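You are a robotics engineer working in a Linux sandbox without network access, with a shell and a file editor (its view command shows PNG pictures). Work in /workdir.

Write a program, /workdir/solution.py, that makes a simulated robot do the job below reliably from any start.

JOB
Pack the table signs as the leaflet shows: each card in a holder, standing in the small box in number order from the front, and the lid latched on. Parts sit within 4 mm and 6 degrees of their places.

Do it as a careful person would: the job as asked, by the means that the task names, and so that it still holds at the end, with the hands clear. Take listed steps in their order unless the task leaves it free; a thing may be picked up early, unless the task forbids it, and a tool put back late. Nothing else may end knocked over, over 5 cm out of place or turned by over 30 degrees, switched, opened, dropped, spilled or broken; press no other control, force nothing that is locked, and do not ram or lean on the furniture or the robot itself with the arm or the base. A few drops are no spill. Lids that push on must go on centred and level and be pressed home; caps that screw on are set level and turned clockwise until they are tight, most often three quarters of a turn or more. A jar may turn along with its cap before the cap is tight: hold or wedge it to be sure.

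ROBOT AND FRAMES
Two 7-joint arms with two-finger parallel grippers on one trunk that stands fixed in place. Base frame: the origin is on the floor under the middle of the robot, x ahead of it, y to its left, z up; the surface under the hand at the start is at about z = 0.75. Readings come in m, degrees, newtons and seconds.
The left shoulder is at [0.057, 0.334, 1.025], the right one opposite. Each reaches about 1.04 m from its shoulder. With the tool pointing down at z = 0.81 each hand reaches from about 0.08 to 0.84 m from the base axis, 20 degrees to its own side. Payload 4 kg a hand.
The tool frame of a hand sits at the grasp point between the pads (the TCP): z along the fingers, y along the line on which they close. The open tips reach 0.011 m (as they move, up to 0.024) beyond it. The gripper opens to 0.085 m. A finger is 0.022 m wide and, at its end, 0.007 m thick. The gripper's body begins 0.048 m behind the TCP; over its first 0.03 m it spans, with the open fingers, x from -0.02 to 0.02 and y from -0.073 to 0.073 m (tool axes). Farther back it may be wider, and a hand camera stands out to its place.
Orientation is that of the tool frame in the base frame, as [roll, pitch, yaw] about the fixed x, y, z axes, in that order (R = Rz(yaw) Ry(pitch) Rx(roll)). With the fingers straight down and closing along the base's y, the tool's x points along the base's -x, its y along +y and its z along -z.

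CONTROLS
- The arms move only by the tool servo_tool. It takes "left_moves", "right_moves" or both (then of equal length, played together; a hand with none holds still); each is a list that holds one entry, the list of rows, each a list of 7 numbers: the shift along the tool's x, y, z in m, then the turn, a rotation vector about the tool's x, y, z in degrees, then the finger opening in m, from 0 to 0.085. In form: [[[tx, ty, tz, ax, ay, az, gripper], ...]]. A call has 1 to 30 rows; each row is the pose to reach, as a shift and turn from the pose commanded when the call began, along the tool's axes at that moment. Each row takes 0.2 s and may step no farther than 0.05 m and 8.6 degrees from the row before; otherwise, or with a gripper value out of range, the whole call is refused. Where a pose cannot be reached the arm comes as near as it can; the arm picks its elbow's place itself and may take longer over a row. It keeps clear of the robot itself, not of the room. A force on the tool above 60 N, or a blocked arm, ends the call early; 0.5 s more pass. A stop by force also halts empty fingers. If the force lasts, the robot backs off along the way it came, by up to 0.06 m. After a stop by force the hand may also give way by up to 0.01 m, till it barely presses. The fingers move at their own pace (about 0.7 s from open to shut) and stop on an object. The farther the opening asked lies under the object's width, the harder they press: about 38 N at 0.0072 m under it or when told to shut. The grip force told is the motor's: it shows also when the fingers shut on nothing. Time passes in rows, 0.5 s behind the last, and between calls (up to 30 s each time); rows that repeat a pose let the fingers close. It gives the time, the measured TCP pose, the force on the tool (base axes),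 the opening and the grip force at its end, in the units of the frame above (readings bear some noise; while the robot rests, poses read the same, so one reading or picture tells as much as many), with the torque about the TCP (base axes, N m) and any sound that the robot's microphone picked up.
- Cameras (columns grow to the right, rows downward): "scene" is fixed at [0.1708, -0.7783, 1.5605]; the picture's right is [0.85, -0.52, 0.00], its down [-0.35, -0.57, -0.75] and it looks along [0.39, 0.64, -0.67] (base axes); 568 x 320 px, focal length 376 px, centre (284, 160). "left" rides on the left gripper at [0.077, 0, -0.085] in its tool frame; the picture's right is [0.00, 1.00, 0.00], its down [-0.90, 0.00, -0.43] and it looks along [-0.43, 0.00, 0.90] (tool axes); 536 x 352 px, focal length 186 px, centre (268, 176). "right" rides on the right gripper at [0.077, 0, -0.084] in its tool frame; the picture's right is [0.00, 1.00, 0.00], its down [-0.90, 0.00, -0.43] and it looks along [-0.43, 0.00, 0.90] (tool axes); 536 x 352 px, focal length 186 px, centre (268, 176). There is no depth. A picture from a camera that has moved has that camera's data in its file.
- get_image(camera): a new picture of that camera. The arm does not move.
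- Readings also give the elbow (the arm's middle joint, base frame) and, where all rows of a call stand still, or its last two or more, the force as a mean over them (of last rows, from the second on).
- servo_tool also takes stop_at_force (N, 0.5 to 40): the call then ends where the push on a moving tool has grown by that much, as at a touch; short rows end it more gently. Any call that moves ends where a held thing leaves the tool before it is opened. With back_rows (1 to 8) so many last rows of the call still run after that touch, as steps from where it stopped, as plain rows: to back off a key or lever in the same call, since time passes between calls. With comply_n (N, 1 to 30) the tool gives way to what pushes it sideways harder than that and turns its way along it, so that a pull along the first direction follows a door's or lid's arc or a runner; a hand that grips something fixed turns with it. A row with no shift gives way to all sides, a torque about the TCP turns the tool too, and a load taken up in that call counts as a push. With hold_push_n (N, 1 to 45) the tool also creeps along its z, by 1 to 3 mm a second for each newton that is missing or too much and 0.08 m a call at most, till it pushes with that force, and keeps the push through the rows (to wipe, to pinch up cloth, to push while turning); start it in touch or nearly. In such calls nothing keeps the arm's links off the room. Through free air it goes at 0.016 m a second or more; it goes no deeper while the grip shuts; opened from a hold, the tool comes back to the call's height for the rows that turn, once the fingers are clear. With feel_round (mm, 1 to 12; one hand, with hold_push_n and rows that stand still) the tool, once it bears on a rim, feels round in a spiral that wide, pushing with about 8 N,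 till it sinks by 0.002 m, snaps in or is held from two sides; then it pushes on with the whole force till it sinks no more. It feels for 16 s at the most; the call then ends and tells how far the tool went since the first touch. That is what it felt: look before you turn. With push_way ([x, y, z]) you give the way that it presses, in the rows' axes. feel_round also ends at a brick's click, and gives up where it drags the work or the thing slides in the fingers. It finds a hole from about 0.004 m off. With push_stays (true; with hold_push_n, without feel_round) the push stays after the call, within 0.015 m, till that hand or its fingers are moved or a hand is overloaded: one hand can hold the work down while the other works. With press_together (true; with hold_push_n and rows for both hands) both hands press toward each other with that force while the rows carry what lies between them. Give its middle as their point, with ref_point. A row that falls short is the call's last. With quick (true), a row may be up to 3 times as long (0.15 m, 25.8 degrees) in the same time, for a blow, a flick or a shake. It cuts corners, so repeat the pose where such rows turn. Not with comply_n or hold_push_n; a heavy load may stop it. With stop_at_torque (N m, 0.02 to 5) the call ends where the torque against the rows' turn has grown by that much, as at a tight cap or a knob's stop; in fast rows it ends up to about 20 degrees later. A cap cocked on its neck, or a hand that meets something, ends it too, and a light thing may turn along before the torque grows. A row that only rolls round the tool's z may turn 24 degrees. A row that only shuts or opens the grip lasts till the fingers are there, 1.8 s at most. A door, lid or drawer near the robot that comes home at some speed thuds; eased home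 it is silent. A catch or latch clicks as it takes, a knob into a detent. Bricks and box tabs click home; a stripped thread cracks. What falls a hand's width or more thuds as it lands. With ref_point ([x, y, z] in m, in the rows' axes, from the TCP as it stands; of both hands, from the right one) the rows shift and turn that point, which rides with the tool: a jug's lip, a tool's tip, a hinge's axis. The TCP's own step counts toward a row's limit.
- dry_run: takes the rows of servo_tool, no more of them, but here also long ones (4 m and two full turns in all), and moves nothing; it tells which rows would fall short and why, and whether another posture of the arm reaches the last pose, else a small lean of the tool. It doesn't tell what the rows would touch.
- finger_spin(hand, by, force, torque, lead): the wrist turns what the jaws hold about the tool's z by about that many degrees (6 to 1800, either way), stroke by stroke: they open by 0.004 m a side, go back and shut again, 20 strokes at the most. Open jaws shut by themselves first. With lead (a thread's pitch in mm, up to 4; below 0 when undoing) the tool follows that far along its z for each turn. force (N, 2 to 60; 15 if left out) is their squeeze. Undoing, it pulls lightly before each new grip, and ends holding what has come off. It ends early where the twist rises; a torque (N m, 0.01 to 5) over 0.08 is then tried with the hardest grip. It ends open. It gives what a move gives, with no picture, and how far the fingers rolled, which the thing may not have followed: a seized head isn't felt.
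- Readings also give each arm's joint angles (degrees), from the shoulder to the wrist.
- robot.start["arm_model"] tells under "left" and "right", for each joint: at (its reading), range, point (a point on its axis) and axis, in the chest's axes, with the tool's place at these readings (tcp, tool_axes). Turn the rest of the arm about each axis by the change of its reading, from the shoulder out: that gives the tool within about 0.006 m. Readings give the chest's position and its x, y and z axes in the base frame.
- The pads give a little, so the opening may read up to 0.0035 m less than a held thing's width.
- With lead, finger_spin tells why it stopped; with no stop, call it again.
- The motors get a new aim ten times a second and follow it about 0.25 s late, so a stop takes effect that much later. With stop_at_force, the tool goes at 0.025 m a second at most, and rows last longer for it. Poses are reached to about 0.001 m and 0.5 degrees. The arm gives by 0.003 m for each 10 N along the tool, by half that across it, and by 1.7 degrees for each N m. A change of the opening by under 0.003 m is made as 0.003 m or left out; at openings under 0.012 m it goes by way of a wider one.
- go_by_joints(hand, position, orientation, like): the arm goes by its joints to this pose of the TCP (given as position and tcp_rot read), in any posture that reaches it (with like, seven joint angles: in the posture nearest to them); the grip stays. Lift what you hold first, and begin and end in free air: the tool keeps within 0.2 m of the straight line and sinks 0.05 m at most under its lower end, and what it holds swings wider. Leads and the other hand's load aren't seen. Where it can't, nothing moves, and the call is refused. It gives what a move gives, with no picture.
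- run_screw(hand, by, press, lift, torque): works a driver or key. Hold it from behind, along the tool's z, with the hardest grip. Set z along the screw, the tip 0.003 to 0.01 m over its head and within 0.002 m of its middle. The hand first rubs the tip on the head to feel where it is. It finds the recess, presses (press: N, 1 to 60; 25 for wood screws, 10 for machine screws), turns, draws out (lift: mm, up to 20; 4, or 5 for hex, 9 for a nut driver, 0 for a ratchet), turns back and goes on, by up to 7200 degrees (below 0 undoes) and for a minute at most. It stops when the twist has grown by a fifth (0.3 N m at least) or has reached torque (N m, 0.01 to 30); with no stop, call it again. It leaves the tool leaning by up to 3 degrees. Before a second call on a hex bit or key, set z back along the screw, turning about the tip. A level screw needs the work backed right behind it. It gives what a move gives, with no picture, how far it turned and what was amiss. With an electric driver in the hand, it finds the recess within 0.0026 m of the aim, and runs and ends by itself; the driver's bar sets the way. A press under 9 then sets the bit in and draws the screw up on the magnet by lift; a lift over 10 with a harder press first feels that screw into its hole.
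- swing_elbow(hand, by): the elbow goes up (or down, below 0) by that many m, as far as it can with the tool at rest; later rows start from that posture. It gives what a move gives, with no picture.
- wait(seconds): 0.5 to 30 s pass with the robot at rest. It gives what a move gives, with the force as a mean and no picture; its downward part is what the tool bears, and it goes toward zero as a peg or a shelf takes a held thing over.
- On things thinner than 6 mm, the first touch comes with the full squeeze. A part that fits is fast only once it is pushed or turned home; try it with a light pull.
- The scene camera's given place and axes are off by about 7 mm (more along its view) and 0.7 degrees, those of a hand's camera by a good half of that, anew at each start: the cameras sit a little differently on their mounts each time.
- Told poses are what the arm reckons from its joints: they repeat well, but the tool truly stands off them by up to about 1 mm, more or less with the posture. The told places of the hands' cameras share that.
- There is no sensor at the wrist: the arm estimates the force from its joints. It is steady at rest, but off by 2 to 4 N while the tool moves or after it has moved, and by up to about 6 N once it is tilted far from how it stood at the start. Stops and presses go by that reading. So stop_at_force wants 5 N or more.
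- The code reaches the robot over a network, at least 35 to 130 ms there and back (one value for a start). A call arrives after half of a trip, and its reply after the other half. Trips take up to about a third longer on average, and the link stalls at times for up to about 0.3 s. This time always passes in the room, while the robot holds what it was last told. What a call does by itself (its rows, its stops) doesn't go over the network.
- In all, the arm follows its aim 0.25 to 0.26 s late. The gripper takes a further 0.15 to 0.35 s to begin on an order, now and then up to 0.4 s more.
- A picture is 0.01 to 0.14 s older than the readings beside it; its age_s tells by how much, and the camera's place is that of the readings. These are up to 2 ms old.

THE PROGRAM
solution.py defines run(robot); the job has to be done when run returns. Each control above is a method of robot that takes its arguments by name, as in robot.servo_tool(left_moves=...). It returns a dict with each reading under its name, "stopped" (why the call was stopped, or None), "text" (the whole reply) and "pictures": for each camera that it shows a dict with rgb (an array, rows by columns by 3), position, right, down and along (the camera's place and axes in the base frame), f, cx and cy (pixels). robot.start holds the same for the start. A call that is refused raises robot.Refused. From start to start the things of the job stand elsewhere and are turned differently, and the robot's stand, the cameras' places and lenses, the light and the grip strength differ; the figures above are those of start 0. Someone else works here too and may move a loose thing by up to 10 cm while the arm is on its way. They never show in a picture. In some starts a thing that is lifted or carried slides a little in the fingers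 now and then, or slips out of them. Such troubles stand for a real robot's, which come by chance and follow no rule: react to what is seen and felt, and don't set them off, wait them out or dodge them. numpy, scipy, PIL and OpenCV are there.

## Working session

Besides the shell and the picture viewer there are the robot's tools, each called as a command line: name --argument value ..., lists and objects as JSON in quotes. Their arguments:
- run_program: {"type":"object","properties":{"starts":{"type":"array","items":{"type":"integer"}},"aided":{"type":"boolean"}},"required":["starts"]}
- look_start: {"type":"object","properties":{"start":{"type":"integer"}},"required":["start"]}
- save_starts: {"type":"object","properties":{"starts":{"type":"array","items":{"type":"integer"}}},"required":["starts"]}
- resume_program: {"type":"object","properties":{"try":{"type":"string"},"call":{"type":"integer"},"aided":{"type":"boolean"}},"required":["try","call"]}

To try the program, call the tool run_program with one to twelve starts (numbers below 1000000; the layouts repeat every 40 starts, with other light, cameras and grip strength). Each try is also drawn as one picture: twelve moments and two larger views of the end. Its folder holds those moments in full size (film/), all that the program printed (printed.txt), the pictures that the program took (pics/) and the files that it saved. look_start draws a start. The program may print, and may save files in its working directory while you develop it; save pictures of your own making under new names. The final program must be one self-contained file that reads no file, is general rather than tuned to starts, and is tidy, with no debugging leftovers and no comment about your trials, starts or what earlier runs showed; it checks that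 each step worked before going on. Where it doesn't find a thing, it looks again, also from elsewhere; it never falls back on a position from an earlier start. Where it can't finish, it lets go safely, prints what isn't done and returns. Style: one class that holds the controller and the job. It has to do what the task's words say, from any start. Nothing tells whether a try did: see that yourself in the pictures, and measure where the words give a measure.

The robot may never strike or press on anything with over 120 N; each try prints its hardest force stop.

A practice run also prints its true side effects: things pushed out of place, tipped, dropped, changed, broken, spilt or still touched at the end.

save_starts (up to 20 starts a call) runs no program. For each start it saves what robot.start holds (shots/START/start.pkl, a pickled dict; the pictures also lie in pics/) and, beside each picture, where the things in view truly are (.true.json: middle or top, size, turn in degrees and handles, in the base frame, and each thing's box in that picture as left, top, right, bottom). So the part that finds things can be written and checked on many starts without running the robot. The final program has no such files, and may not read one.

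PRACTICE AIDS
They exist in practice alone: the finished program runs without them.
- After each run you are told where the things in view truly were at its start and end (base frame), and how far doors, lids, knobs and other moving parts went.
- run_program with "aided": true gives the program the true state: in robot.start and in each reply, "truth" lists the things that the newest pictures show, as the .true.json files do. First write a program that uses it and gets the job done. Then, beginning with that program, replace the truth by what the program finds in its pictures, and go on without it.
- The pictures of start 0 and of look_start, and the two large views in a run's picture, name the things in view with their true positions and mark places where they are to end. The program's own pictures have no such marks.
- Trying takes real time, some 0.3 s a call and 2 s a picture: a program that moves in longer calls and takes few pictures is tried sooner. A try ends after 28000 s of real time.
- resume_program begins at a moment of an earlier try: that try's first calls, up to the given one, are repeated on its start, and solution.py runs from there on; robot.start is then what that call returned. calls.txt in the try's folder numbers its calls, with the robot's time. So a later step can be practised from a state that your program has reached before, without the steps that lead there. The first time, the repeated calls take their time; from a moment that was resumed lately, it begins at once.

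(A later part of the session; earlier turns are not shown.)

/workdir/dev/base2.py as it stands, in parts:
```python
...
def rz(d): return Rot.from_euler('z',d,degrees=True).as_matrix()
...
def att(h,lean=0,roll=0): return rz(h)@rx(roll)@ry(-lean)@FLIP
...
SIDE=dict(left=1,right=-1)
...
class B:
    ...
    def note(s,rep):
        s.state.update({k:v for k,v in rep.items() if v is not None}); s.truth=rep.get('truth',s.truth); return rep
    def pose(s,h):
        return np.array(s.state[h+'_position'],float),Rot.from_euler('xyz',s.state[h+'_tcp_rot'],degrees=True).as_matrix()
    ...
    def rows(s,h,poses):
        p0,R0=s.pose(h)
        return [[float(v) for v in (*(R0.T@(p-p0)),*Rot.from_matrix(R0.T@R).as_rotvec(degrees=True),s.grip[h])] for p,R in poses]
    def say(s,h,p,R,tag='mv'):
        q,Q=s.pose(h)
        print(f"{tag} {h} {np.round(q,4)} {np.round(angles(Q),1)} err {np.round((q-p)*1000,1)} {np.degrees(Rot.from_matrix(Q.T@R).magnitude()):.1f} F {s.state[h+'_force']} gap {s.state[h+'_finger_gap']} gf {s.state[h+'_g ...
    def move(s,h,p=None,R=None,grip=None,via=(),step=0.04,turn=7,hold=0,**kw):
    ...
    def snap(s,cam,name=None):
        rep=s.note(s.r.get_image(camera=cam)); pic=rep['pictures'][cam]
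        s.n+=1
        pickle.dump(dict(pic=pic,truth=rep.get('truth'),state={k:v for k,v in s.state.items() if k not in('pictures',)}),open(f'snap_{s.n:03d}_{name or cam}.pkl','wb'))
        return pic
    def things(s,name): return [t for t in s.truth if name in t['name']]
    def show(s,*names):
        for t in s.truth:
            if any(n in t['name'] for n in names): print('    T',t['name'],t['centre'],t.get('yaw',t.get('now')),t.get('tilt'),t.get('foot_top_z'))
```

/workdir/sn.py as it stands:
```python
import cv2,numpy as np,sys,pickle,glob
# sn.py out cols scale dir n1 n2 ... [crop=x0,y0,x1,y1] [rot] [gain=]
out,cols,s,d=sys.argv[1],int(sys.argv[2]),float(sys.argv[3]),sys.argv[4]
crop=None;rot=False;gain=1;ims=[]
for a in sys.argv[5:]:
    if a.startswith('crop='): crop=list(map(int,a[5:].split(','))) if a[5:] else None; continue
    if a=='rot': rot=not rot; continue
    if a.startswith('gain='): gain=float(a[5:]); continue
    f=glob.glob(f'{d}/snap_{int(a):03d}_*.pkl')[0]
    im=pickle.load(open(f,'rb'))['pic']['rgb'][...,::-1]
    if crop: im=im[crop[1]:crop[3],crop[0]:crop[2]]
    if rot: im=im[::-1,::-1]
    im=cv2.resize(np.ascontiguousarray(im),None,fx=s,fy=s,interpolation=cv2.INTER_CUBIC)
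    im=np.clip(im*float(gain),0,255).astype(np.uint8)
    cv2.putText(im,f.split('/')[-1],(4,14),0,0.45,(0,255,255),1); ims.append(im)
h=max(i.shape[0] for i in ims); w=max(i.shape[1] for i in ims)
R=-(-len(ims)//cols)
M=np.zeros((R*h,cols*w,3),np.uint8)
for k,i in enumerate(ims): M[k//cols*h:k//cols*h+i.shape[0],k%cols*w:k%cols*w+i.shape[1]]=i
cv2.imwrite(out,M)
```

View /workdir/v/m.png

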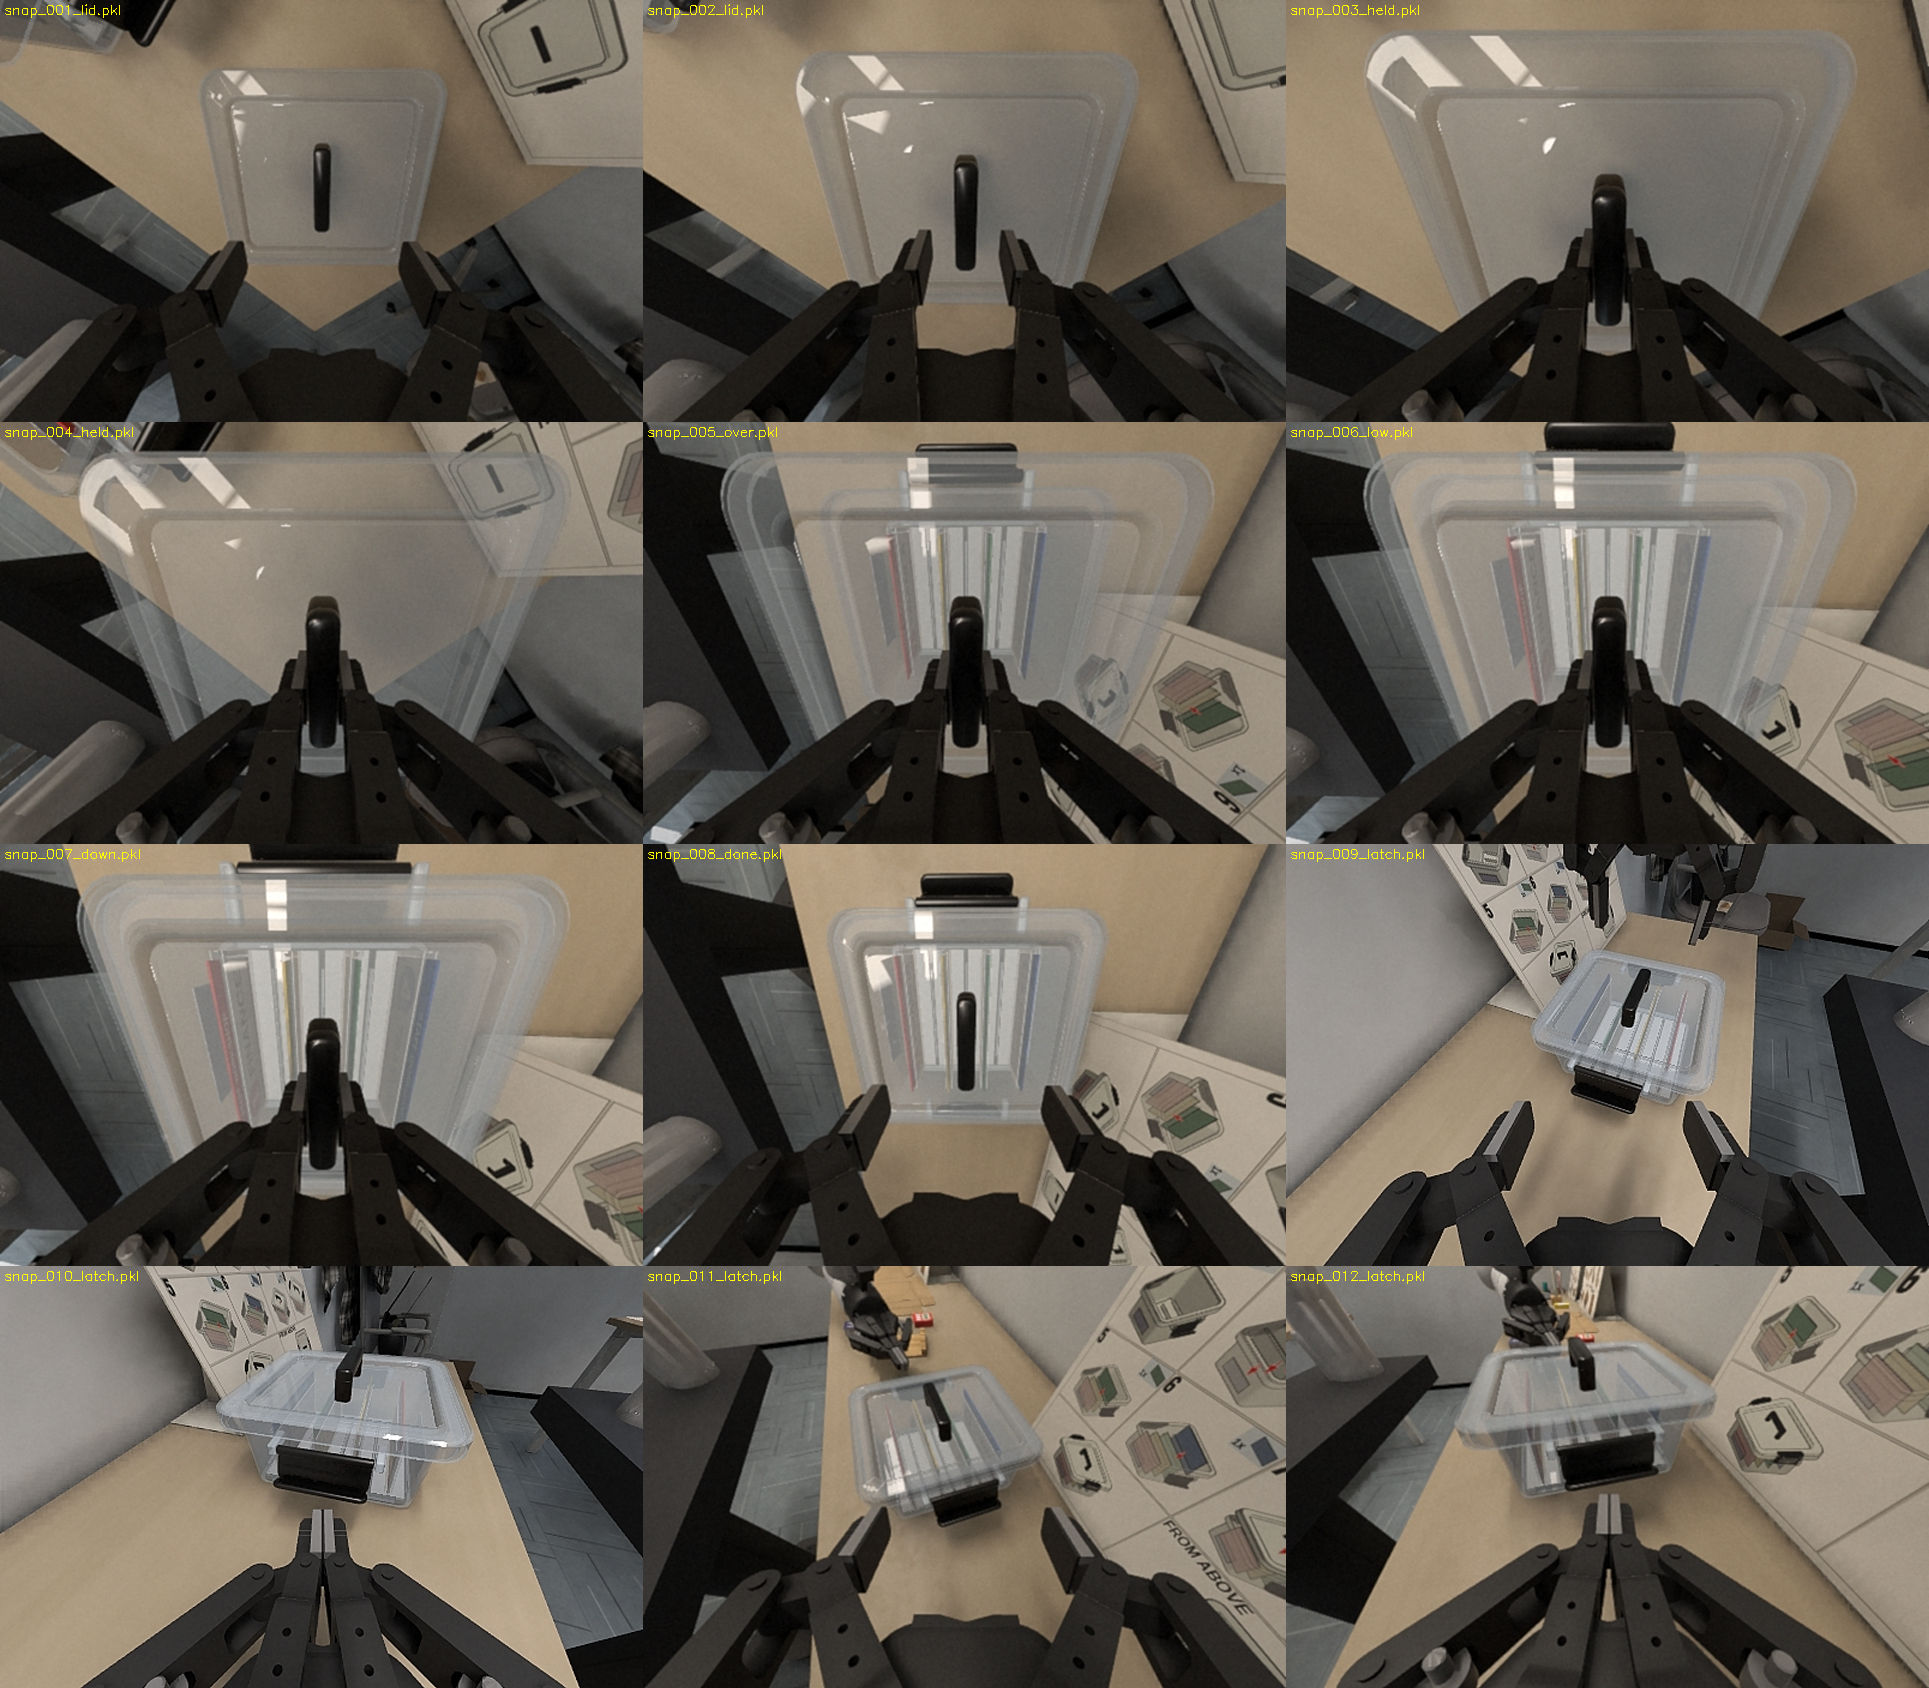

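View /workdir/runs/008_start0/film.png

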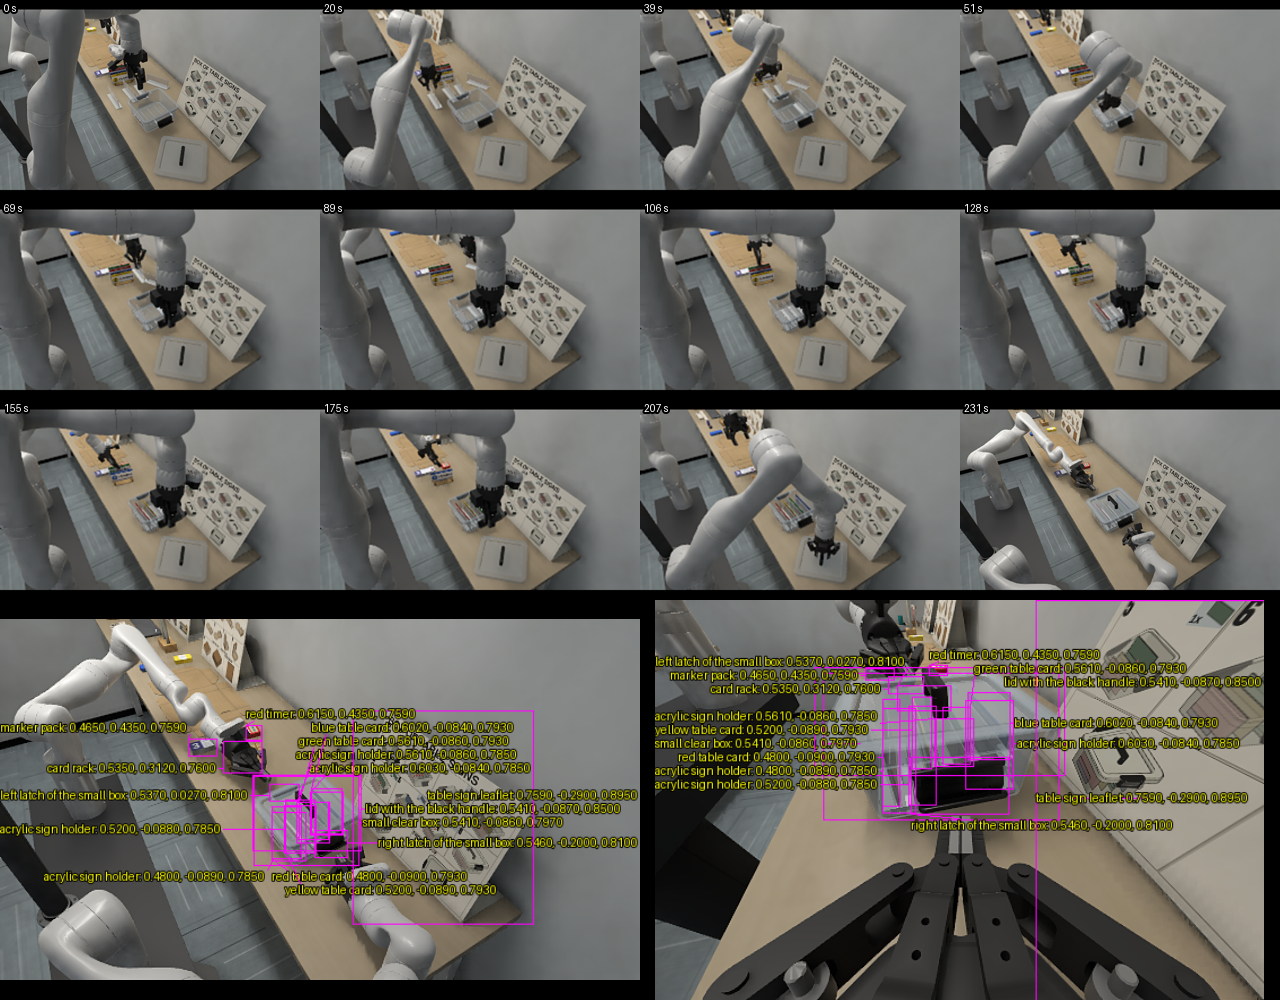

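```bash
cd /workdir; cat >> dev/base2.py <<'E'
    def both(s,poses,**kw):
        rep=s.note(s.r.servo_tool(**{h+'_moves':[s.rows(h,poses[h])] for h in SIDE},**kw))
        for l in rep['text'].split('\n'):
            if not l.startswith(('time_s','left_','right_','chest','truth','left joints','right joints')) and l.strip(): print('   >>',l[:300])
        for h in SIDE: s.say(h,*poses[h][-1],'both')
        return rep
E
cat > dev/e6.py <<'E'
def run(robot):
    b=B(robot)
    print(b.things('latch'))
    c=np.array([0.541,-0.0865,0]); yaw=2; Z=rz(yaw)
    W=lambda x,y,z:c+Z@np.array([x,y,z])
    def at(h,y,z):
        s=SIDE[h]; R=att(yaw-s*75,62)
        return W(0,s*y/1000,0.75+z/1000)-R@[0.011,0,0.024],R
    def go(pts,**kw):
        rep=b.both({h:[at(h,*q) for q in pts] for h in SIDE},**kw); b.show('latch','small clear','lid'); return rep
    for h in SIDE: b.move(h,*at(h,150,45))
    go([(140,40),(130,36),(120,34),(120,34)]); b.snap('scene');b.snap('left')
    go([(120,40),(120,46),(120,52)])
    go([(122,58),(125,64),(127,70)]); b.snap('left')
    go([(128,76),(127,82),(124,88)]); b.snap('left')
    go([(121,91),(118,92)]); b.snap('left')
    for y in range(116,96,-2):
        rep=go([(y,92)]*2)
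        print(list(rep.keys()))
        if abs(b.state['left_force'][1])>42: break
    b.snap('left')
    go([(115,92),(125,95),(140,100)]); b.snap('left'); b.snap('right')
E
cat dev/base2.py dev/e6.py > solution.py
```

```text
(no output)
```

resume_program --try "008_start0" --call 192 --aided true

```text
start 0: the program ran to its end; ended at 250 s after 26 calls; force stops 0; side effects: sign box latch left is still touched; picture: runs/009_start0/film.png
truly, at the start (base frame, m): small clear box middle [0.541, -0.086, 0.797], turned -88.0 degrees; lid with the black handle middle [0.522, -0.376, 0.769], turned 48.0 degrees; acrylic sign holder middle [0.411, 0.137, 0.781], turned -90.0 degrees; red table card middle [0.538, 0.329, 0.791], turned -10.0 degrees; acrylic sign holder middle [0.51, 0.138, 0.781], turned -88.0 degrees; yellow table card middle [0.528, 0.27, 0.791], turned -10.0 degrees; acrylic sign holder middle [0.58, 0.132, 0.781], turned -93.0 degrees; green table card middle [0.543, 0.359, 0.791], turned -10.0 degrees; acrylic sign holder middle [0.701, 0.138, 0.781], turned -62.0 degrees; blue table card middle [0.532, 0.296, 0.791], turned -10.0 degrees; right latch of the small box middle [0.545, -0.2, 0.81], turned to 158.0 degrees (shut 0.0, open 158.0); left latch of the small box middle [0.537, 0.027, 0.81], turned to 158.0 degrees (shut 0.0, open 158.0); card rack middle [0.535, 0.312, 0.76], turned -10.0 degrees; marker pack middle [0.465, 0.435, 0.759], turned -3.0 degrees; red timer middle [0.615, 0.435, 0.759], turned -95.0 degrees; table sign leaflet middle [0.759, -0.29, 0.895], turned -90.0 degrees
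truly, at the end (base frame, m): small clear box middle [0.547, -0.056, 0.818], turned -89.0 degrees; lid with the black handle middle [0.599, -0.073, 0.878], turned 88.0 degrees; acrylic sign holder middle [0.607, -0.053, 0.806], turned -89.0 degrees; red table card middle [0.485, -0.057, 0.813], turned -88.0 degrees; acrylic sign holder middle [0.485, -0.054, 0.806], turned -88.0 degrees; yellow table card middle [0.527, -0.057, 0.813], turned -89.0 degrees; acrylic sign holder middle [0.567, -0.053, 0.806], turned -89.0 degrees; green table card middle [0.568, -0.057, 0.813], turned -89.0 degrees; acrylic sign holder middle [0.527, -0.054, 0.806], turned -89.0 degrees; blue table card middle [0.607, -0.056, 0.813], turned -89.0 degrees; left latch of the small box middle [0.545, 0.056, 0.87], turned to 113.4 degrees (shut 0.0, open 158.0); right latch of the small box middle [0.548, -0.18, 0.822], turned to 47.0 degrees (shut 0.0, open 158.0); table sign leaflet middle [0.759, -0.29, 0.895], turned -90.0 degrees; card rack middle [0.535, 0.312, 0.76], turned -10.0 degrees; marker pack middle [0.465, 0.435, 0.759], turned -3.0 degrees; red timer middle [0.615, 0.435, 0.759], turned -95.0 degrees
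truly, parts that move: right latch of the small box turns from 0 (shut) to 158 (open) degrees: 158 at the start, 9.8 to 158 on the way, 47 at the end; left latch of the small box turns from 0 (shut) to 158 (open) degrees: 158 at the start, 113.4 to 158 on the way, 113.4 at the end; brown kit box inner wall turns from 90 (shut) to 0 (open) degrees: -0 at the start, -0 to -0 on the way, -0 at the end
 gf 28.2 j [-56, 74, -63, 106, -4, 29, 101] t 248.1
    T small clear box [0.548, -0.068, 0.824] -89.0 21 [0.74, 0.908]
    T lid with the black handle [0.599, -0.085, 0.886] 88.0 20 [0.828, 0.944]
    T left latch of the small box [0.547, 0.034, 0.875] 158.0 None None
    T right latch of the small box [0.55, -0.185, 0.824] 9.8 None None
['stopped', 'text', 'time_s', 'left_position', 'left_tcp_rot', 'left_force', 'left_wrist_torque', 'left_finger_gap', 'left_grip_force', 'left_joint angles', 'left_elbow', 'right_position', 'right_tcp_rot', 'right_force', 'right_wrist_torque', 'right_finger_gap', 'right_grip_force', 'right_joint angles', 'right_elbow', "left joints allow a turn about the tool's z of", "right joints allow a turn about the tool's z of", 'chest position', 'chest axes', 'truth', 'pictures']
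both left [0.53   0.0403 0.8456] [-72.7  62.5   0.3] err [0.1 3.7 2. ] 0.7 F [-1.7, 15.3, 4.7] gap 0.0 gf 30.8 j [-38, 82, -72, 116, -60, -9, 148] t 249.0
both right [ 0.5391 -0.2161  0.8475] [77.  62.2 -0.2] err [ 0.6 -6.   3.9] 0.3 F [-9.0, -35.1, 33.3] gap 0.0 gf 27.9 j [-56, 75, -63, 105, -4, 30, 102] t 249.0
    T small clear box [0.548, -0.067, 0.823] -89.0 21 [0.74, 0.907]
    T lid with the black handle [0.6, -0.086, 0.885] 88.0 20 [0.827, 0.944]
    T left latch of the small box [0.547, 0.035, 0.875] 158.0 None None
    T right latch of the small box [0.55, -0.185, 0.824] 11.9 None None
['stopped', 'text', 'time_s', 'left_position', 'left_tcp_rot', 'left_force', 'left_wrist_torque', 'left_finger_gap', 'left_grip_force', 'left_joint angles', 'left_elbow', 'right_position', 'right_tcp_rot', 'right_force', 'right_wrist_torque', 'right_finger_gap', 'right_grip_force', 'right_joint angles', 'right_elbow', "left joints allow a turn about the tool's z of", "right joints allow a turn about the tool's z of", 'chest position', 'chest axes', 'truth', 'pictures']
both left [0.5275 0.0698 0.8475] [-73.6  61.7  -0.4] err [-0.9 -8.8 -4.1] 0.8 F [0.8, -7.5, -5.3] gap 0.0 gf 30.4 j [-39, 73, -63, 116, -61, 4, 148] t 250.2
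both right [ 0.5362 -0.2312  0.8374] [78.1 61.9  0.9] err [ -3.8  20.9 -14.2] 1.4 F [-1.2, 1.3, -0.2] gap 0.0 gf 27.1 j [-57, 76, -62, 103, -3, 34, 102] t 250.2
    T small clear box [0.547, -0.056, 0.818] -89.0 15 [0.742, 0.893]
    T lid with the black handle [0.599, -0.073, 0.878] 88.0 16 [0.827, 0.929]
    T left latch of the small box [0.545, 0.056, 0.87] 113.4 None None
    T right latch of the small box [0.548, -0.18, 0.822] 47.0 None None
```

```bash
cd /workdir; grep -v "^\['stopped" runs/009_start0/printed.txt | cut -c1-700 | head -60; python3 sn.py v/m.png 3 1.2 runs/009_start0 1 2 3 4 5 6
```

```text
[{'name': 'left latch of the small box', 'centre': [0.537, 0.027, 0.81], 'handles': [[0.537, 0.025, 0.798]], 'moves': 'turns', 'axis': [-1.0, -0.04, 0.0], 'pivot': [0.538, 0.021, 0.824], 'now': 157.7, 'shut_open': [0.0, 158.0]}, {'name': 'right latch of the small box', 'centre': [0.546, -0.2, 0.81], 'handles': [[0.545, -0.198, 0.798]], 'moves': 'turns', 'axis': [1.0, 0.04, 0.0], 'pivot': [0.545, -0.194, 0.824], 'now': 157.7, 'shut_open': [0.0, 158.0]}]
mv left [0.5279 0.0887 0.797 ] [-72.9  62.4   0.1] err [-0.2  0.1  0.4] 0.4 F [4.2, -4.5, -3.6] gap 0.0 gf 30.5 j [-42, 83, -62, 115, -53, 0, 149] t 231.9
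mv right [ 0.5407 -0.2619  0.7976] [77.3 62.2 -0.2] err [0.4 0.2 1. ] 0.4 F [-1.2, 0.6, 0.3] gap 0.0 gf 27.1 j [-60, 80, -59, 100, -1, 35, 107] t 232.9
both left [0.5288 0.0587 0.7857] [-72.9  62.   -0.1] err [-0.3  0.1  0.1] 0.2 F [-0.4, -4.6, -3.9] gap 0.0 gf 30.6 j [-39, 88, -66, 115, -51, -6, 148] t 234.2
both right [ 0.5394 -0.2323  0.7847] [76.7 62.1 -0.2] err [ 0.1 -0.2 -0.9] 0.3 F [-1.5, 0.6, 1.0] gap 0.0 gf 27.7 j [-57, 82, -59, 103, -1, 29, 106] t 234.2
    T small clear box [0.541, -0.086, 0.797] -88.0 0 [0.75, 0.845]
    T lid with the black handle [0.541, -0.087, 0.85] 92.0 0 [0.831, 0.869]
    T left latch of the small box [0.537, 0.027, 0.81] 157.7 None None
    T right latch of the small box [0.546, -0.2, 0.81] 157.7 None None
both left [0.5299 0.06   0.8013] [-73.   61.5  -0.1] err [ 0.8  1.4 -2.3] 0.5 F [-0.5, -2.6, -6.1] gap 0.0 gf 30.7 j [-39, 84, -66, 115, -53, -4, 146] t 235.5
both right [ 0.5396 -0.2346  0.8021] [76.5 61.6  0.5] err [ 0.3 -2.5 -1.5] 0.8 F [-1.4, -3.6, -3.0] gap 0.0 gf 27.5 j [-57, 79, -60, 103, -2, 30, 105] t 235.5
    T small clear box [0.542, -0.087, 0.8] -88.0 2 [0.75, 0.851]
    T lid with the black handle [0.543, -0.087, 0.853] 92.0 2 [0.831, 0.875]
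    T left latch of the small box [0.538, 0.029, 0.813] 151.2 None None
    T right latch of the small box [0.547, -0.202, 0.813] 151.1 None None
both left [0.5288 0.0663 0.8227] [-72.9  62.   -0.1] err [-0.1  0.7  1.1] 0.2 F [2.7, -1.4, -6.9] gap 0.0 gf 30.7 j [-40, 80, -66, 116, -53, -2, 144] t 236.6
both right [ 0.5395 -0.239   0.8225] [77.1 61.9 -0.3] err [-0.   0.1  0.9] 0.3 F [-1.0, -3.6, -0.8] gap 0.0 gf 27.0 j [-58, 77, -61, 104, -2, 32, 104] t 236.6
    T small clear box [0.548, -0.075, 0.813] -89.0 8 [0.745, 0.881]
    T lid with the black handle [0.599, -0.098, 0.871] 91.0 11 [0.823, 0.919]
    T left latch of the small box [0.548, 0.037, 0.834] 157.9 None None
    T right latch of the small box [0.553, -0.198, 0.823] 113.6 None None
both left [0.5282 0.0611 0.8401] [-73.4  62.2   0.2] err [-0.8 -1.5  0.5] 0.5 F [1.1, -3.3, -4.7] gap 0.0 gf 30.6 j [-39, 78, -66, 116, -54, -2, 143] t 237.8
both right [ 0.5394 -0.2352  0.8412] [77.2 62.1  0.2] err [0.  0.9 1.6] 0.3 F [-1.2, -2.7, 1.2] gap 0.0 gf 26.8 j [-58, 75, -62, 104, -3, 33, 102] t 237.8
    T small clear box [0.547, -0.077, 0.815] -89.0 13 [0.743, 0.887]
    T lid with the black handle [0.593, -0.104, 0.876] 90.0 15 [0.826, 0.926]
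    T left latch of the small box [0.545, 0.03, 0.853] 158.0 None None
    T right latch of the small box [0.55, -0.201, 0.825] 44.3 None None
both left [0.5293 0.0571 0.8431] [-72.8  61.7  -0. ] err [ 0.1  0.5 -0.5] 0.4 F [1.3, -2.9, -5.4] gap 0.0 gf 30.5 j [-39, 78, -67, 116, -54, -3, 142] t 238.8
both right [ 0.5397 -0.2335  0.8443] [76.9 62.   0.1] err [ 0.5 -3.4  0.7] 0.2 F [-3.0, -7.3, 3.9] gap 0.0 gf 27.4 j [-58, 75, -62, 104, -3, 32, 102] t 238.8
    T small clear box [0.548, -0.078, 0.817] -89.0 15 [0.743, 0.891]
    T lid with the black handle [0.594, -0.101, 0.878] 90.0 17 [0.825, 0.93]
    T left latch of the small box [0.546, 0.029, 0.857] 158.0 None None
    T right latch of the small box [0.55, -0.2, 0.826] 34.4 None None
both left [0.5299 0.0555 0.8435] [-73.2  62.2  -0. ] err [ 0.7  0.9 -0.1] 0.3 F [0.6, -1.7, -2.5] gap 0.0 gf 30.4 j [-38, 78, -67, 116, -54, -2, 142] t 239.8
both right [ 0.5398 -0.2289  0.8444] [76.9 62.3 -0.3] err [ 0.7 -0.8  0.8] 0.5 F [-1.4, -6.9, 5.8] gap 0.0 gf 26.8 j [-58, 75, -63, 105, -3, 31, 102] t 239.8
    T small clear box [0.548, -0.074, 0.818] -89.0 16 [0.742, 0.894]
    T lid with the black handle [0.595, -0.097, 0.879] 89.0 18 [0.825, 0.933]
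    T left latch of the small box [0.547, 0.032, 0.86] 158.0 None None
    T right latch of the small box [0.55, -0.196, 0.825] 32.5 None None
both left [0.5289 0.0522 0.8444] [-73.1  62.1   0. ] err [-0.4 -0.4  0.8] 0.1 F [1.8, -2.9, -5.5] gap 0.0 gf 30.5 j [-39, 79, -69, 116, -64, -4, 152] t 241.3
both right [ 0.5394 -0.2258  0.8441] [77.  61.8  0. ] err [0.4 0.3 0.5] 0.2 F [-1.4, -7.6, 5.6] gap 0.0 gf 26.8 j [-57, 75, -62, 105, -3, 31, 102] t 241.3
    T small clear box [0.548, -0.071, 0.819] -89.0 17 [0.742, 0.897]
    T lid with the black handle [0.595, -0.095, 0.88] 89.0 19 [0.824, 0.936]
    T left latch of the small box [0.546, 0.034, 0.864] 158.0 None None
    T right latch of the small box [0.55, -0.193, 0.824] 30.9 None None
both left [0.5296 0.0505 0.8433] [-72.9  62.1   0. ] err [ 0.2 -0.1 -0.3] 0.1 F [0.3, -2.7, -5.9] gap 0.0 gf 30.6 j [-38, 80, -69, 116, -62, -5, 150] t 242.2
both right [ 0.5385 -0.224   0.8435] [77.1 61.8  0.1] err [-0.5  0.1 -0.1] 0.2 F [-1.1, -7.7, 5.1] gap 0.0 gf 27.2 j [-57, 75, -62, 105, -3, 31, 102] t 242.2
    T small clear box [0.548, -0.069, 0.82] -90.0 17 [0.741, 0.898]
    T lid with the black handle [0.595, -0.094, 0.88] 89.0 19 [0.823, 0.937]
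    T left latch of the small box [0.547, 0.035, 0.865] 158.0 None None
    T right latch of the small box [0.549, -0.191, 0.824] 30.9 None None
both left [0.5295 0.0486 0.8436] [-72.9  62.1   0.1] err [ 0. -0.  0.] 0.2 F [0.8, -1.9, -7.5] gap 0.0 gf 31.0 j [-38, 80, -69, 116, -62, -6, 150] t 243.2
both right [ 0.5389 -0.2216  0.8428] [77.3 62.1 -0.3] err [-0.   0.5 -0.8] 0.4 F [-1.3, -7.5, 5.2] gap 0.0 gf 26.5 j [-57, 75, -63, 105, -3, 30, 102] t 243.2
    T small clear box [0.548, -0.067, 0.821] -89.0 18 [0.741, 0.9]
    T lid with the black handle [0.595, -0.093, 0.881] 89.0 20 [0.823, 0.939]
    T left latch of the small box [0.547, 0.037, 0.867] 158.0 None None
    T right latch of the small box [0.549, -0.189, 0.823] 30.8 None None
both left [0.529  0.0467 0.8443] [-73.   62.   -0.2] err [-0.5  0.1  0.7] 0.2 F [2.9, -2.4, -4.6] gap 0.0 gf 30.5 j [-38, 80, -69, 116, -62, -6, 150] t 244.1
both right [ 0.539  -0.2212  0.8431] [76.9 62.1 -0. ] err [ 0.2 -1.1 -0.5] 0.1 F [-2.5, -8.8, 5.3] gap 0.0 gf 26.9 j [-57, 75, -63, 105, -4, 30, 102] t 244.1
    T small clear box [0.548, -0.067, 0.821] -89.0 19 [0.741, 0.902]
```

View /workdir/v/m.png

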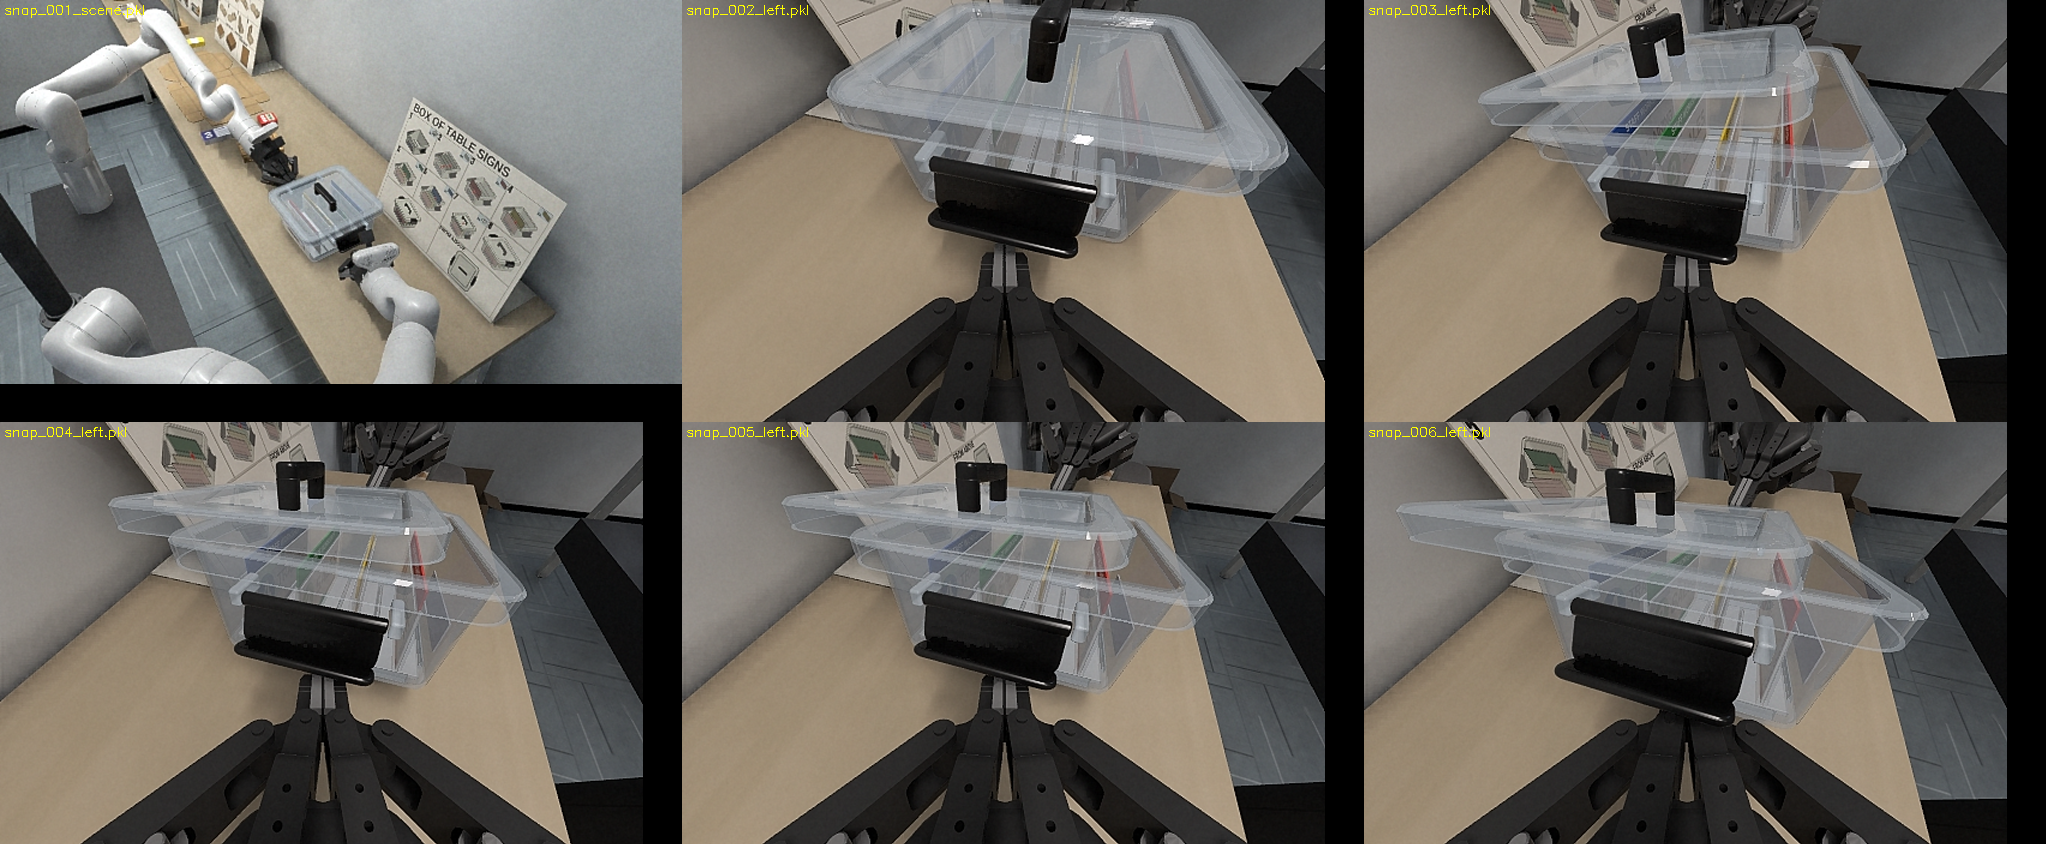

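```bash
cd /workdir; cat > dev/e6.py <<'E'
def run(robot):
    b=B(robot)
    c=np.array([0.5413,-0.0865,0]); yaw=2.2; Z=rz(yaw)
    W=lambda x,y,z:c+Z@np.array([x,y,z])
    LAM=66
    def at(h,y,z):
        s=SIDE[h]; R=att(yaw-s*75,LAM)
        return W(0,s*y/1000,0.75+z/1000)-R@[0.011,0,0.024],R
    def tip(h):
        p,R=b.pose(h); q=Z.T@(p+R@[0.011,0,0.024]-c); return np.array([abs(q[1])*1000,(q[2]-0.75)*1000])
    b.say=lambda *a:None
    def go(pts,**kw):
        rep=b.both({h:[at(h,*q) for q in pts] for h in SIDE},**kw)
        bx=b.things('small clear')[0]; ld=b.things('lid')[0]
        for h in SIDE:
            t=tip(h); r=t-[107.5,74]
            print(h[0],np.round(t,1),'rho %.1f al %.0f'%(np.hypot(*r),np.degrees(np.arctan2(r[0],-r[1]))),'th',b.things(h+' latch')[0]['now'],b.state[h+'_force'],end=' | ')
        print(bx['centre'],bx['yaw'],bx['tilt'],ld['centre'])
        return rep
    pol=lambda rho,al:(107.5+rho*np.sin(np.radians(al)),74-rho*np.cos(np.radians(al)))
    for h in SIDE: b.move(h,*at(h,150,45))
    go([(140,40),(130,36),pol(38,25),pol(38,25)])
    go([pol(33,25)]); go([pol(30.5,25)]); go([pol(29,26)])
    for al in range(32,110,7): go([pol(29,al-3.5),pol(29,al)])
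    b.snap('left')
    go([pol(33,108),pol(40,105)]); b.snap('left')
    b.note(robot.wait(seconds=3)); b.show('latch')
E
cat dev/base2.py dev/e6.py > solution.py
```

```text
(no output)
```

resume_program --try "008_start0" --call 192 --aided true

```text
start 0: the program ran to its end; ended at 253 s after 22 calls; force stops 0; side effects: none; picture: runs/010_start0/film.png
truly, at the start (base frame, m): small clear box middle [0.541, -0.086, 0.797], turned -88.0 degrees; lid with the black handle middle [0.522, -0.376, 0.769], turned 48.0 degrees; acrylic sign holder middle [0.411, 0.137, 0.781], turned -90.0 degrees; red table card middle [0.538, 0.329, 0.791], turned -10.0 degrees; acrylic sign holder middle [0.51, 0.138, 0.781], turned -88.0 degrees; yellow table card middle [0.528, 0.27, 0.791], turned -10.0 degrees; acrylic sign holder middle [0.58, 0.132, 0.781], turned -93.0 degrees; green table card middle [0.543, 0.359, 0.791], turned -10.0 degrees; acrylic sign holder middle [0.701, 0.138, 0.781], turned -62.0 degrees; blue table card middle [0.532, 0.296, 0.791], turned -10.0 degrees; right latch of the small box middle [0.545, -0.2, 0.81], turned to 158.0 degrees (shut 0.0, open 158.0); left latch of the small box middle [0.537, 0.027, 0.81], turned to 158.0 degrees (shut 0.0, open 158.0); card rack middle [0.535, 0.312, 0.76], turned -10.0 degrees; marker pack middle [0.465, 0.435, 0.759], turned -3.0 degrees; red timer middle [0.615, 0.435, 0.759], turned -95.0 degrees; table sign leaflet middle [0.759, -0.29, 0.895], turned -90.0 degrees
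truly, at the end (base frame, m): small clear box middle [0.539, -0.088, 0.797], turned -87.0 degrees; lid with the black handle middle [0.52, -0.048, 0.863], turned 92.0 degrees; acrylic sign holder middle [0.6, -0.085, 0.785], turned -87.0 degrees; red table card middle [0.477, -0.09, 0.793], turned -87.0 degrees; acrylic sign holder middle [0.477, -0.091, 0.785], turned -87.0 degrees; yellow table card middle [0.517, -0.09, 0.793], turned -87.0 degrees; acrylic sign holder middle [0.559, -0.088, 0.785], turned -87.0 degrees; green table card middle [0.558, -0.088, 0.793], turned -87.0 degrees; acrylic sign holder middle [0.518, -0.09, 0.785], turned -87.0 degrees; blue table card middle [0.6, -0.084, 0.793], turned -87.0 degrees; right latch of the small box middle [0.545, -0.211, 0.827], turned to 79.6 degrees (shut 0.0, open 158.0); left latch of the small box middle [0.533, 0.034, 0.828], turned to 76.2 degrees (shut 0.0, open 158.0); table sign leaflet middle [0.759, -0.29, 0.895], turned -90.0 degrees; card rack middle [0.535, 0.312, 0.76], turned -10.0 degrees; marker pack middle [0.465, 0.435, 0.759], turned -3.0 degrees; red timer middle [0.615, 0.435, 0.759], turned -95.0 degrees
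truly, parts that move: right latch of the small box turns from 0 (shut) to 158 (open) degrees: 158 at the start, 79.6 to 158 on the way, 79.6 at the end; left latch of the small box turns from 0 (shut) to 158 (open) degrees: 158 at the start, 73.4 to 158 on the way, 76.2 at the end
 47.2] rho 30.4 al 28 th 156.4 [-1.3, -2.9, -2.1] | [0.54, -0.09, 0.798] -86.0 1 [0.522, -0.049, 0.864]
l [122.7  50.1] rho 28.3 al 33 th 152.7 [1.7, -2.6, -7.3] | r [121.9  49.3] rho 28.6 al 30 th 156.1 [-0.9, -1.8, -1.8] | [0.54, -0.089, 0.8] -86.0 1 [0.522, -0.047, 0.865]
l [125.4  51.9] rho 28.4 al 39 th 140.1 [2.9, -4.6, -4.8] | r [125.3  52. ] rho 28.3 al 39 th 153.1 [-1.7, -1.4, -1.5] | [0.54, -0.092, 0.8] -87.0 2 [0.521, -0.049, 0.864]
l [127.7  54.2] rho 28.2 al 46 th 134.9 [0.4, -5.8, -2.5] | r [129.2  54.1] rho 29.5 al 47 th 144.4 [-2.6, -0.1, -1.4] | [0.54, -0.092, 0.8] -87.0 2 [0.521, -0.049, 0.864]
l [130.6  56.6] rho 28.9 al 53 th 130.5 [0.8, -6.1, -1.5] | r [130.9  56.5] rho 29.2 al 53 th 139.9 [-2.1, -1.2, -1.2] | [0.54, -0.091, 0.8] -87.0 2 [0.521, -0.048, 0.864]
l [133.1  59.4] rho 29.5 al 60 th 127.3 [2.7, -8.3, -3.6] | r [131.7  59.3] rho 28.3 al 59 th 136.1 [-1.4, -0.8, -1.7] | [0.54, -0.091, 0.801] -87.0 2 [0.521, -0.047, 0.864]
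l [134.5  62.3] rho 29.4 al 67 th 121.5 [3.0, -5.7, -3.7] | r [134.4  63. ] rho 29.1 al 68 th 127.3 [-1.3, -1.1, -2.0] | [0.54, -0.091, 0.801] -87.0 2 [0.521, -0.047, 0.864]
l [135.5  66.1] rho 29.1 al 74 th 114.3 [-0.3, -4.3, -3.6] | r [136.7  65.9] rho 30.3 al 75 th 119.4 [-1.5, -1.8, -1.7] | [0.54, -0.091, 0.801] -87.0 2 [0.521, -0.047, 0.864]
l [137.   69.4] rho 29.8 al 81 th 106.7 [1.4, -3.0, -4.1] | r [136.1  69.7] rho 28.9 al 81 th 116.9 [-1.6, -3.5, -2.9] | [0.54, -0.09, 0.801] -87.0 3 [0.522, -0.045, 0.864]
l [137.   72.1] rho 29.6 al 86 th 101.4 [1.6, -1.1, -3.9] | r [137.6  72.5] rho 30.1 al 87 th 110.2 [-1.3, -4.6, -3.0] | [0.54, -0.09, 0.801] -87.0 3 [0.522, -0.045, 0.864]
l [137.3  77.6] rho 30.0 al 97 th 89.9 [0.0, -1.4, -1.6] | r [136.8  76.4] rho 29.4 al 95 th 107.8 [-0.8, -5.7, -2.0] | [0.54, -0.089, 0.802] -87.0 3 [0.522, -0.044, 0.865]
l [137.   79.7] rho 30.0 al 101 th 85.4 [1.9, 0.6, -1.9] | r [137.1  80.7] rho 30.3 al 103 th 101.6 [-1.3, -7.8, -1.9] | [0.54, -0.089, 0.803] -87.0 4 [0.522, -0.043, 0.865]
l [135.9  84.7] rho 30.3 al 111 th 73.8 [-0.5, 0.1, -3.0] | r [136.1  83.3] rho 30.0 al 108 th 100.9 [-1.5, -10.2, -1.0] | [0.54, -0.088, 0.803] -87.0 4 [0.522, -0.044, 0.867]
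l [141.8  83. ] rho 35.5 al 105 th 76.2 [1.1, -5.1, -1.9] | r [140.2  84.8] rho 34.5 al 108 th 79.6 [-1.3, 0.2, 1.1] | [0.539, -0.088, 0.797] -87.0 0 [0.52, -0.048, 0.863]
    T right latch of the small box [0.545, -0.211, 0.827] 79.6 None None
    T left latch of the small box [0.533, 0.034, 0.828] 76.2 None None
```

```bash
cd /workdir; cat runs/010_start0/printed.txt | cut -c1-260 | head -8; tail -30 runs/010_start0/calls.txt | cut -c1-250; python3 sn.py v/m.png 1 2 runs/010_start0 1 2
```

```text
l [124.   39.2] rho 38.5 al 25 th 157.7 [1.7, -4.9, -3.6] | r [123.2  39.3] rho 38.1 al 24 th 157.7 [-1.5, 0.6, 0.8] | [0.541, -0.086, 0.797] -88.0 0 [0.541, -0.087, 0.85]
l [121.5  43.7] rho 33.4 al 25 th 157.7 [-0.4, -6.6, -3.0] | r [121.4  44.3] rho 32.8 al 25 th 157.7 [-1.6, 1.3, 0.1] | [0.541, -0.086, 0.797] -88.0 0 [0.541, -0.087, 0.85]
l [120.7  46.3] rho 30.7 al 25 th 156.8 [0.7, -3.7, -4.4] | r [120.3  46. ] rho 30.8 al 25 th 156.7 [-2.2, -0.4, -0.8] | [0.541, -0.086, 0.798] -88.0 0 [0.541, -0.087, 0.851]
l [120.6  47.2] rho 29.8 al 26 th 157.4 [1.9, -1.6, -6.7] | r [121.9  47.2] rho 30.4 al 28 th 156.4 [-1.3, -2.9, -2.1] | [0.54, -0.09, 0.798] -86.0 1 [0.522, -0.049, 0.864]
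l [122.7  50.1] rho 28.3 al 33 th 152.7 [1.7, -2.6, -7.3] | r [121.9  49.3] rho 28.6 al 30 th 156.1 [-0.9, -1.8, -1.8] | [0.54, -0.089, 0.8] -86.0 1 [0.522, -0.047, 0.865]
l [125.4  51.9] rho 28.4 al 39 th 140.1 [2.9, -4.6, -4.8] | r [125.3  52. ] rho 28.3 al 39 th 153.1 [-1.7, -1.4, -1.5] | [0.54, -0.092, 0.8] -87.0 2 [0.521, -0.049, 0.864]
l [127.7  54.2] rho 28.2 al 46 th 134.9 [0.4, -5.8, -2.5] | r [129.2  54.1] rho 29.5 al 47 th 144.4 [-2.6, -0.1, -1.4] | [0.54, -0.092, 0.8] -87.0 2 [0.521, -0.049, 0.864]
l [130.6  56.6] rho 28.9 al 53 th 130.5 [0.8, -6.1, -1.5] | r [130.9  56.5] rho 29.2 al 53 th 139.9 [-2.1, -1.2, -1.2] | [0.54, -0.091, 0.8] -87.0 2 [0.521, -0.048, 0.864]
185 224.9 s servo_tool
186 225.0 s get_image
187 226.8 s servo_tool
188 226.8 s get_image
189 229.2 s servo_tool
190 229.2 s get_image
191 230.9 s servo_tool
192 231.0 s get_image
193 231.9 s servo_tool
194 232.9 s servo_tool
195 234.2 s servo_tool
196 235.0 s servo_tool
197 235.7 s servo_tool
198 236.7 s servo_tool
199 237.6 s servo_tool
200 238.6 s servo_tool
201 239.5 s servo_tool
202 240.5 s servo_tool
203 241.4 s servo_tool
204 242.4 s servo_tool
205 243.3 s servo_tool
206 244.3 s servo_tool
207 245.2 s servo_tool
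208 246.2 s servo_tool
209 247.1 s servo_tool
210 248.1 s servo_tool
211 248.1 s get_image
212 249.1 s servo_tool
213 249.1 s get_image
214 252.6 s wait
```

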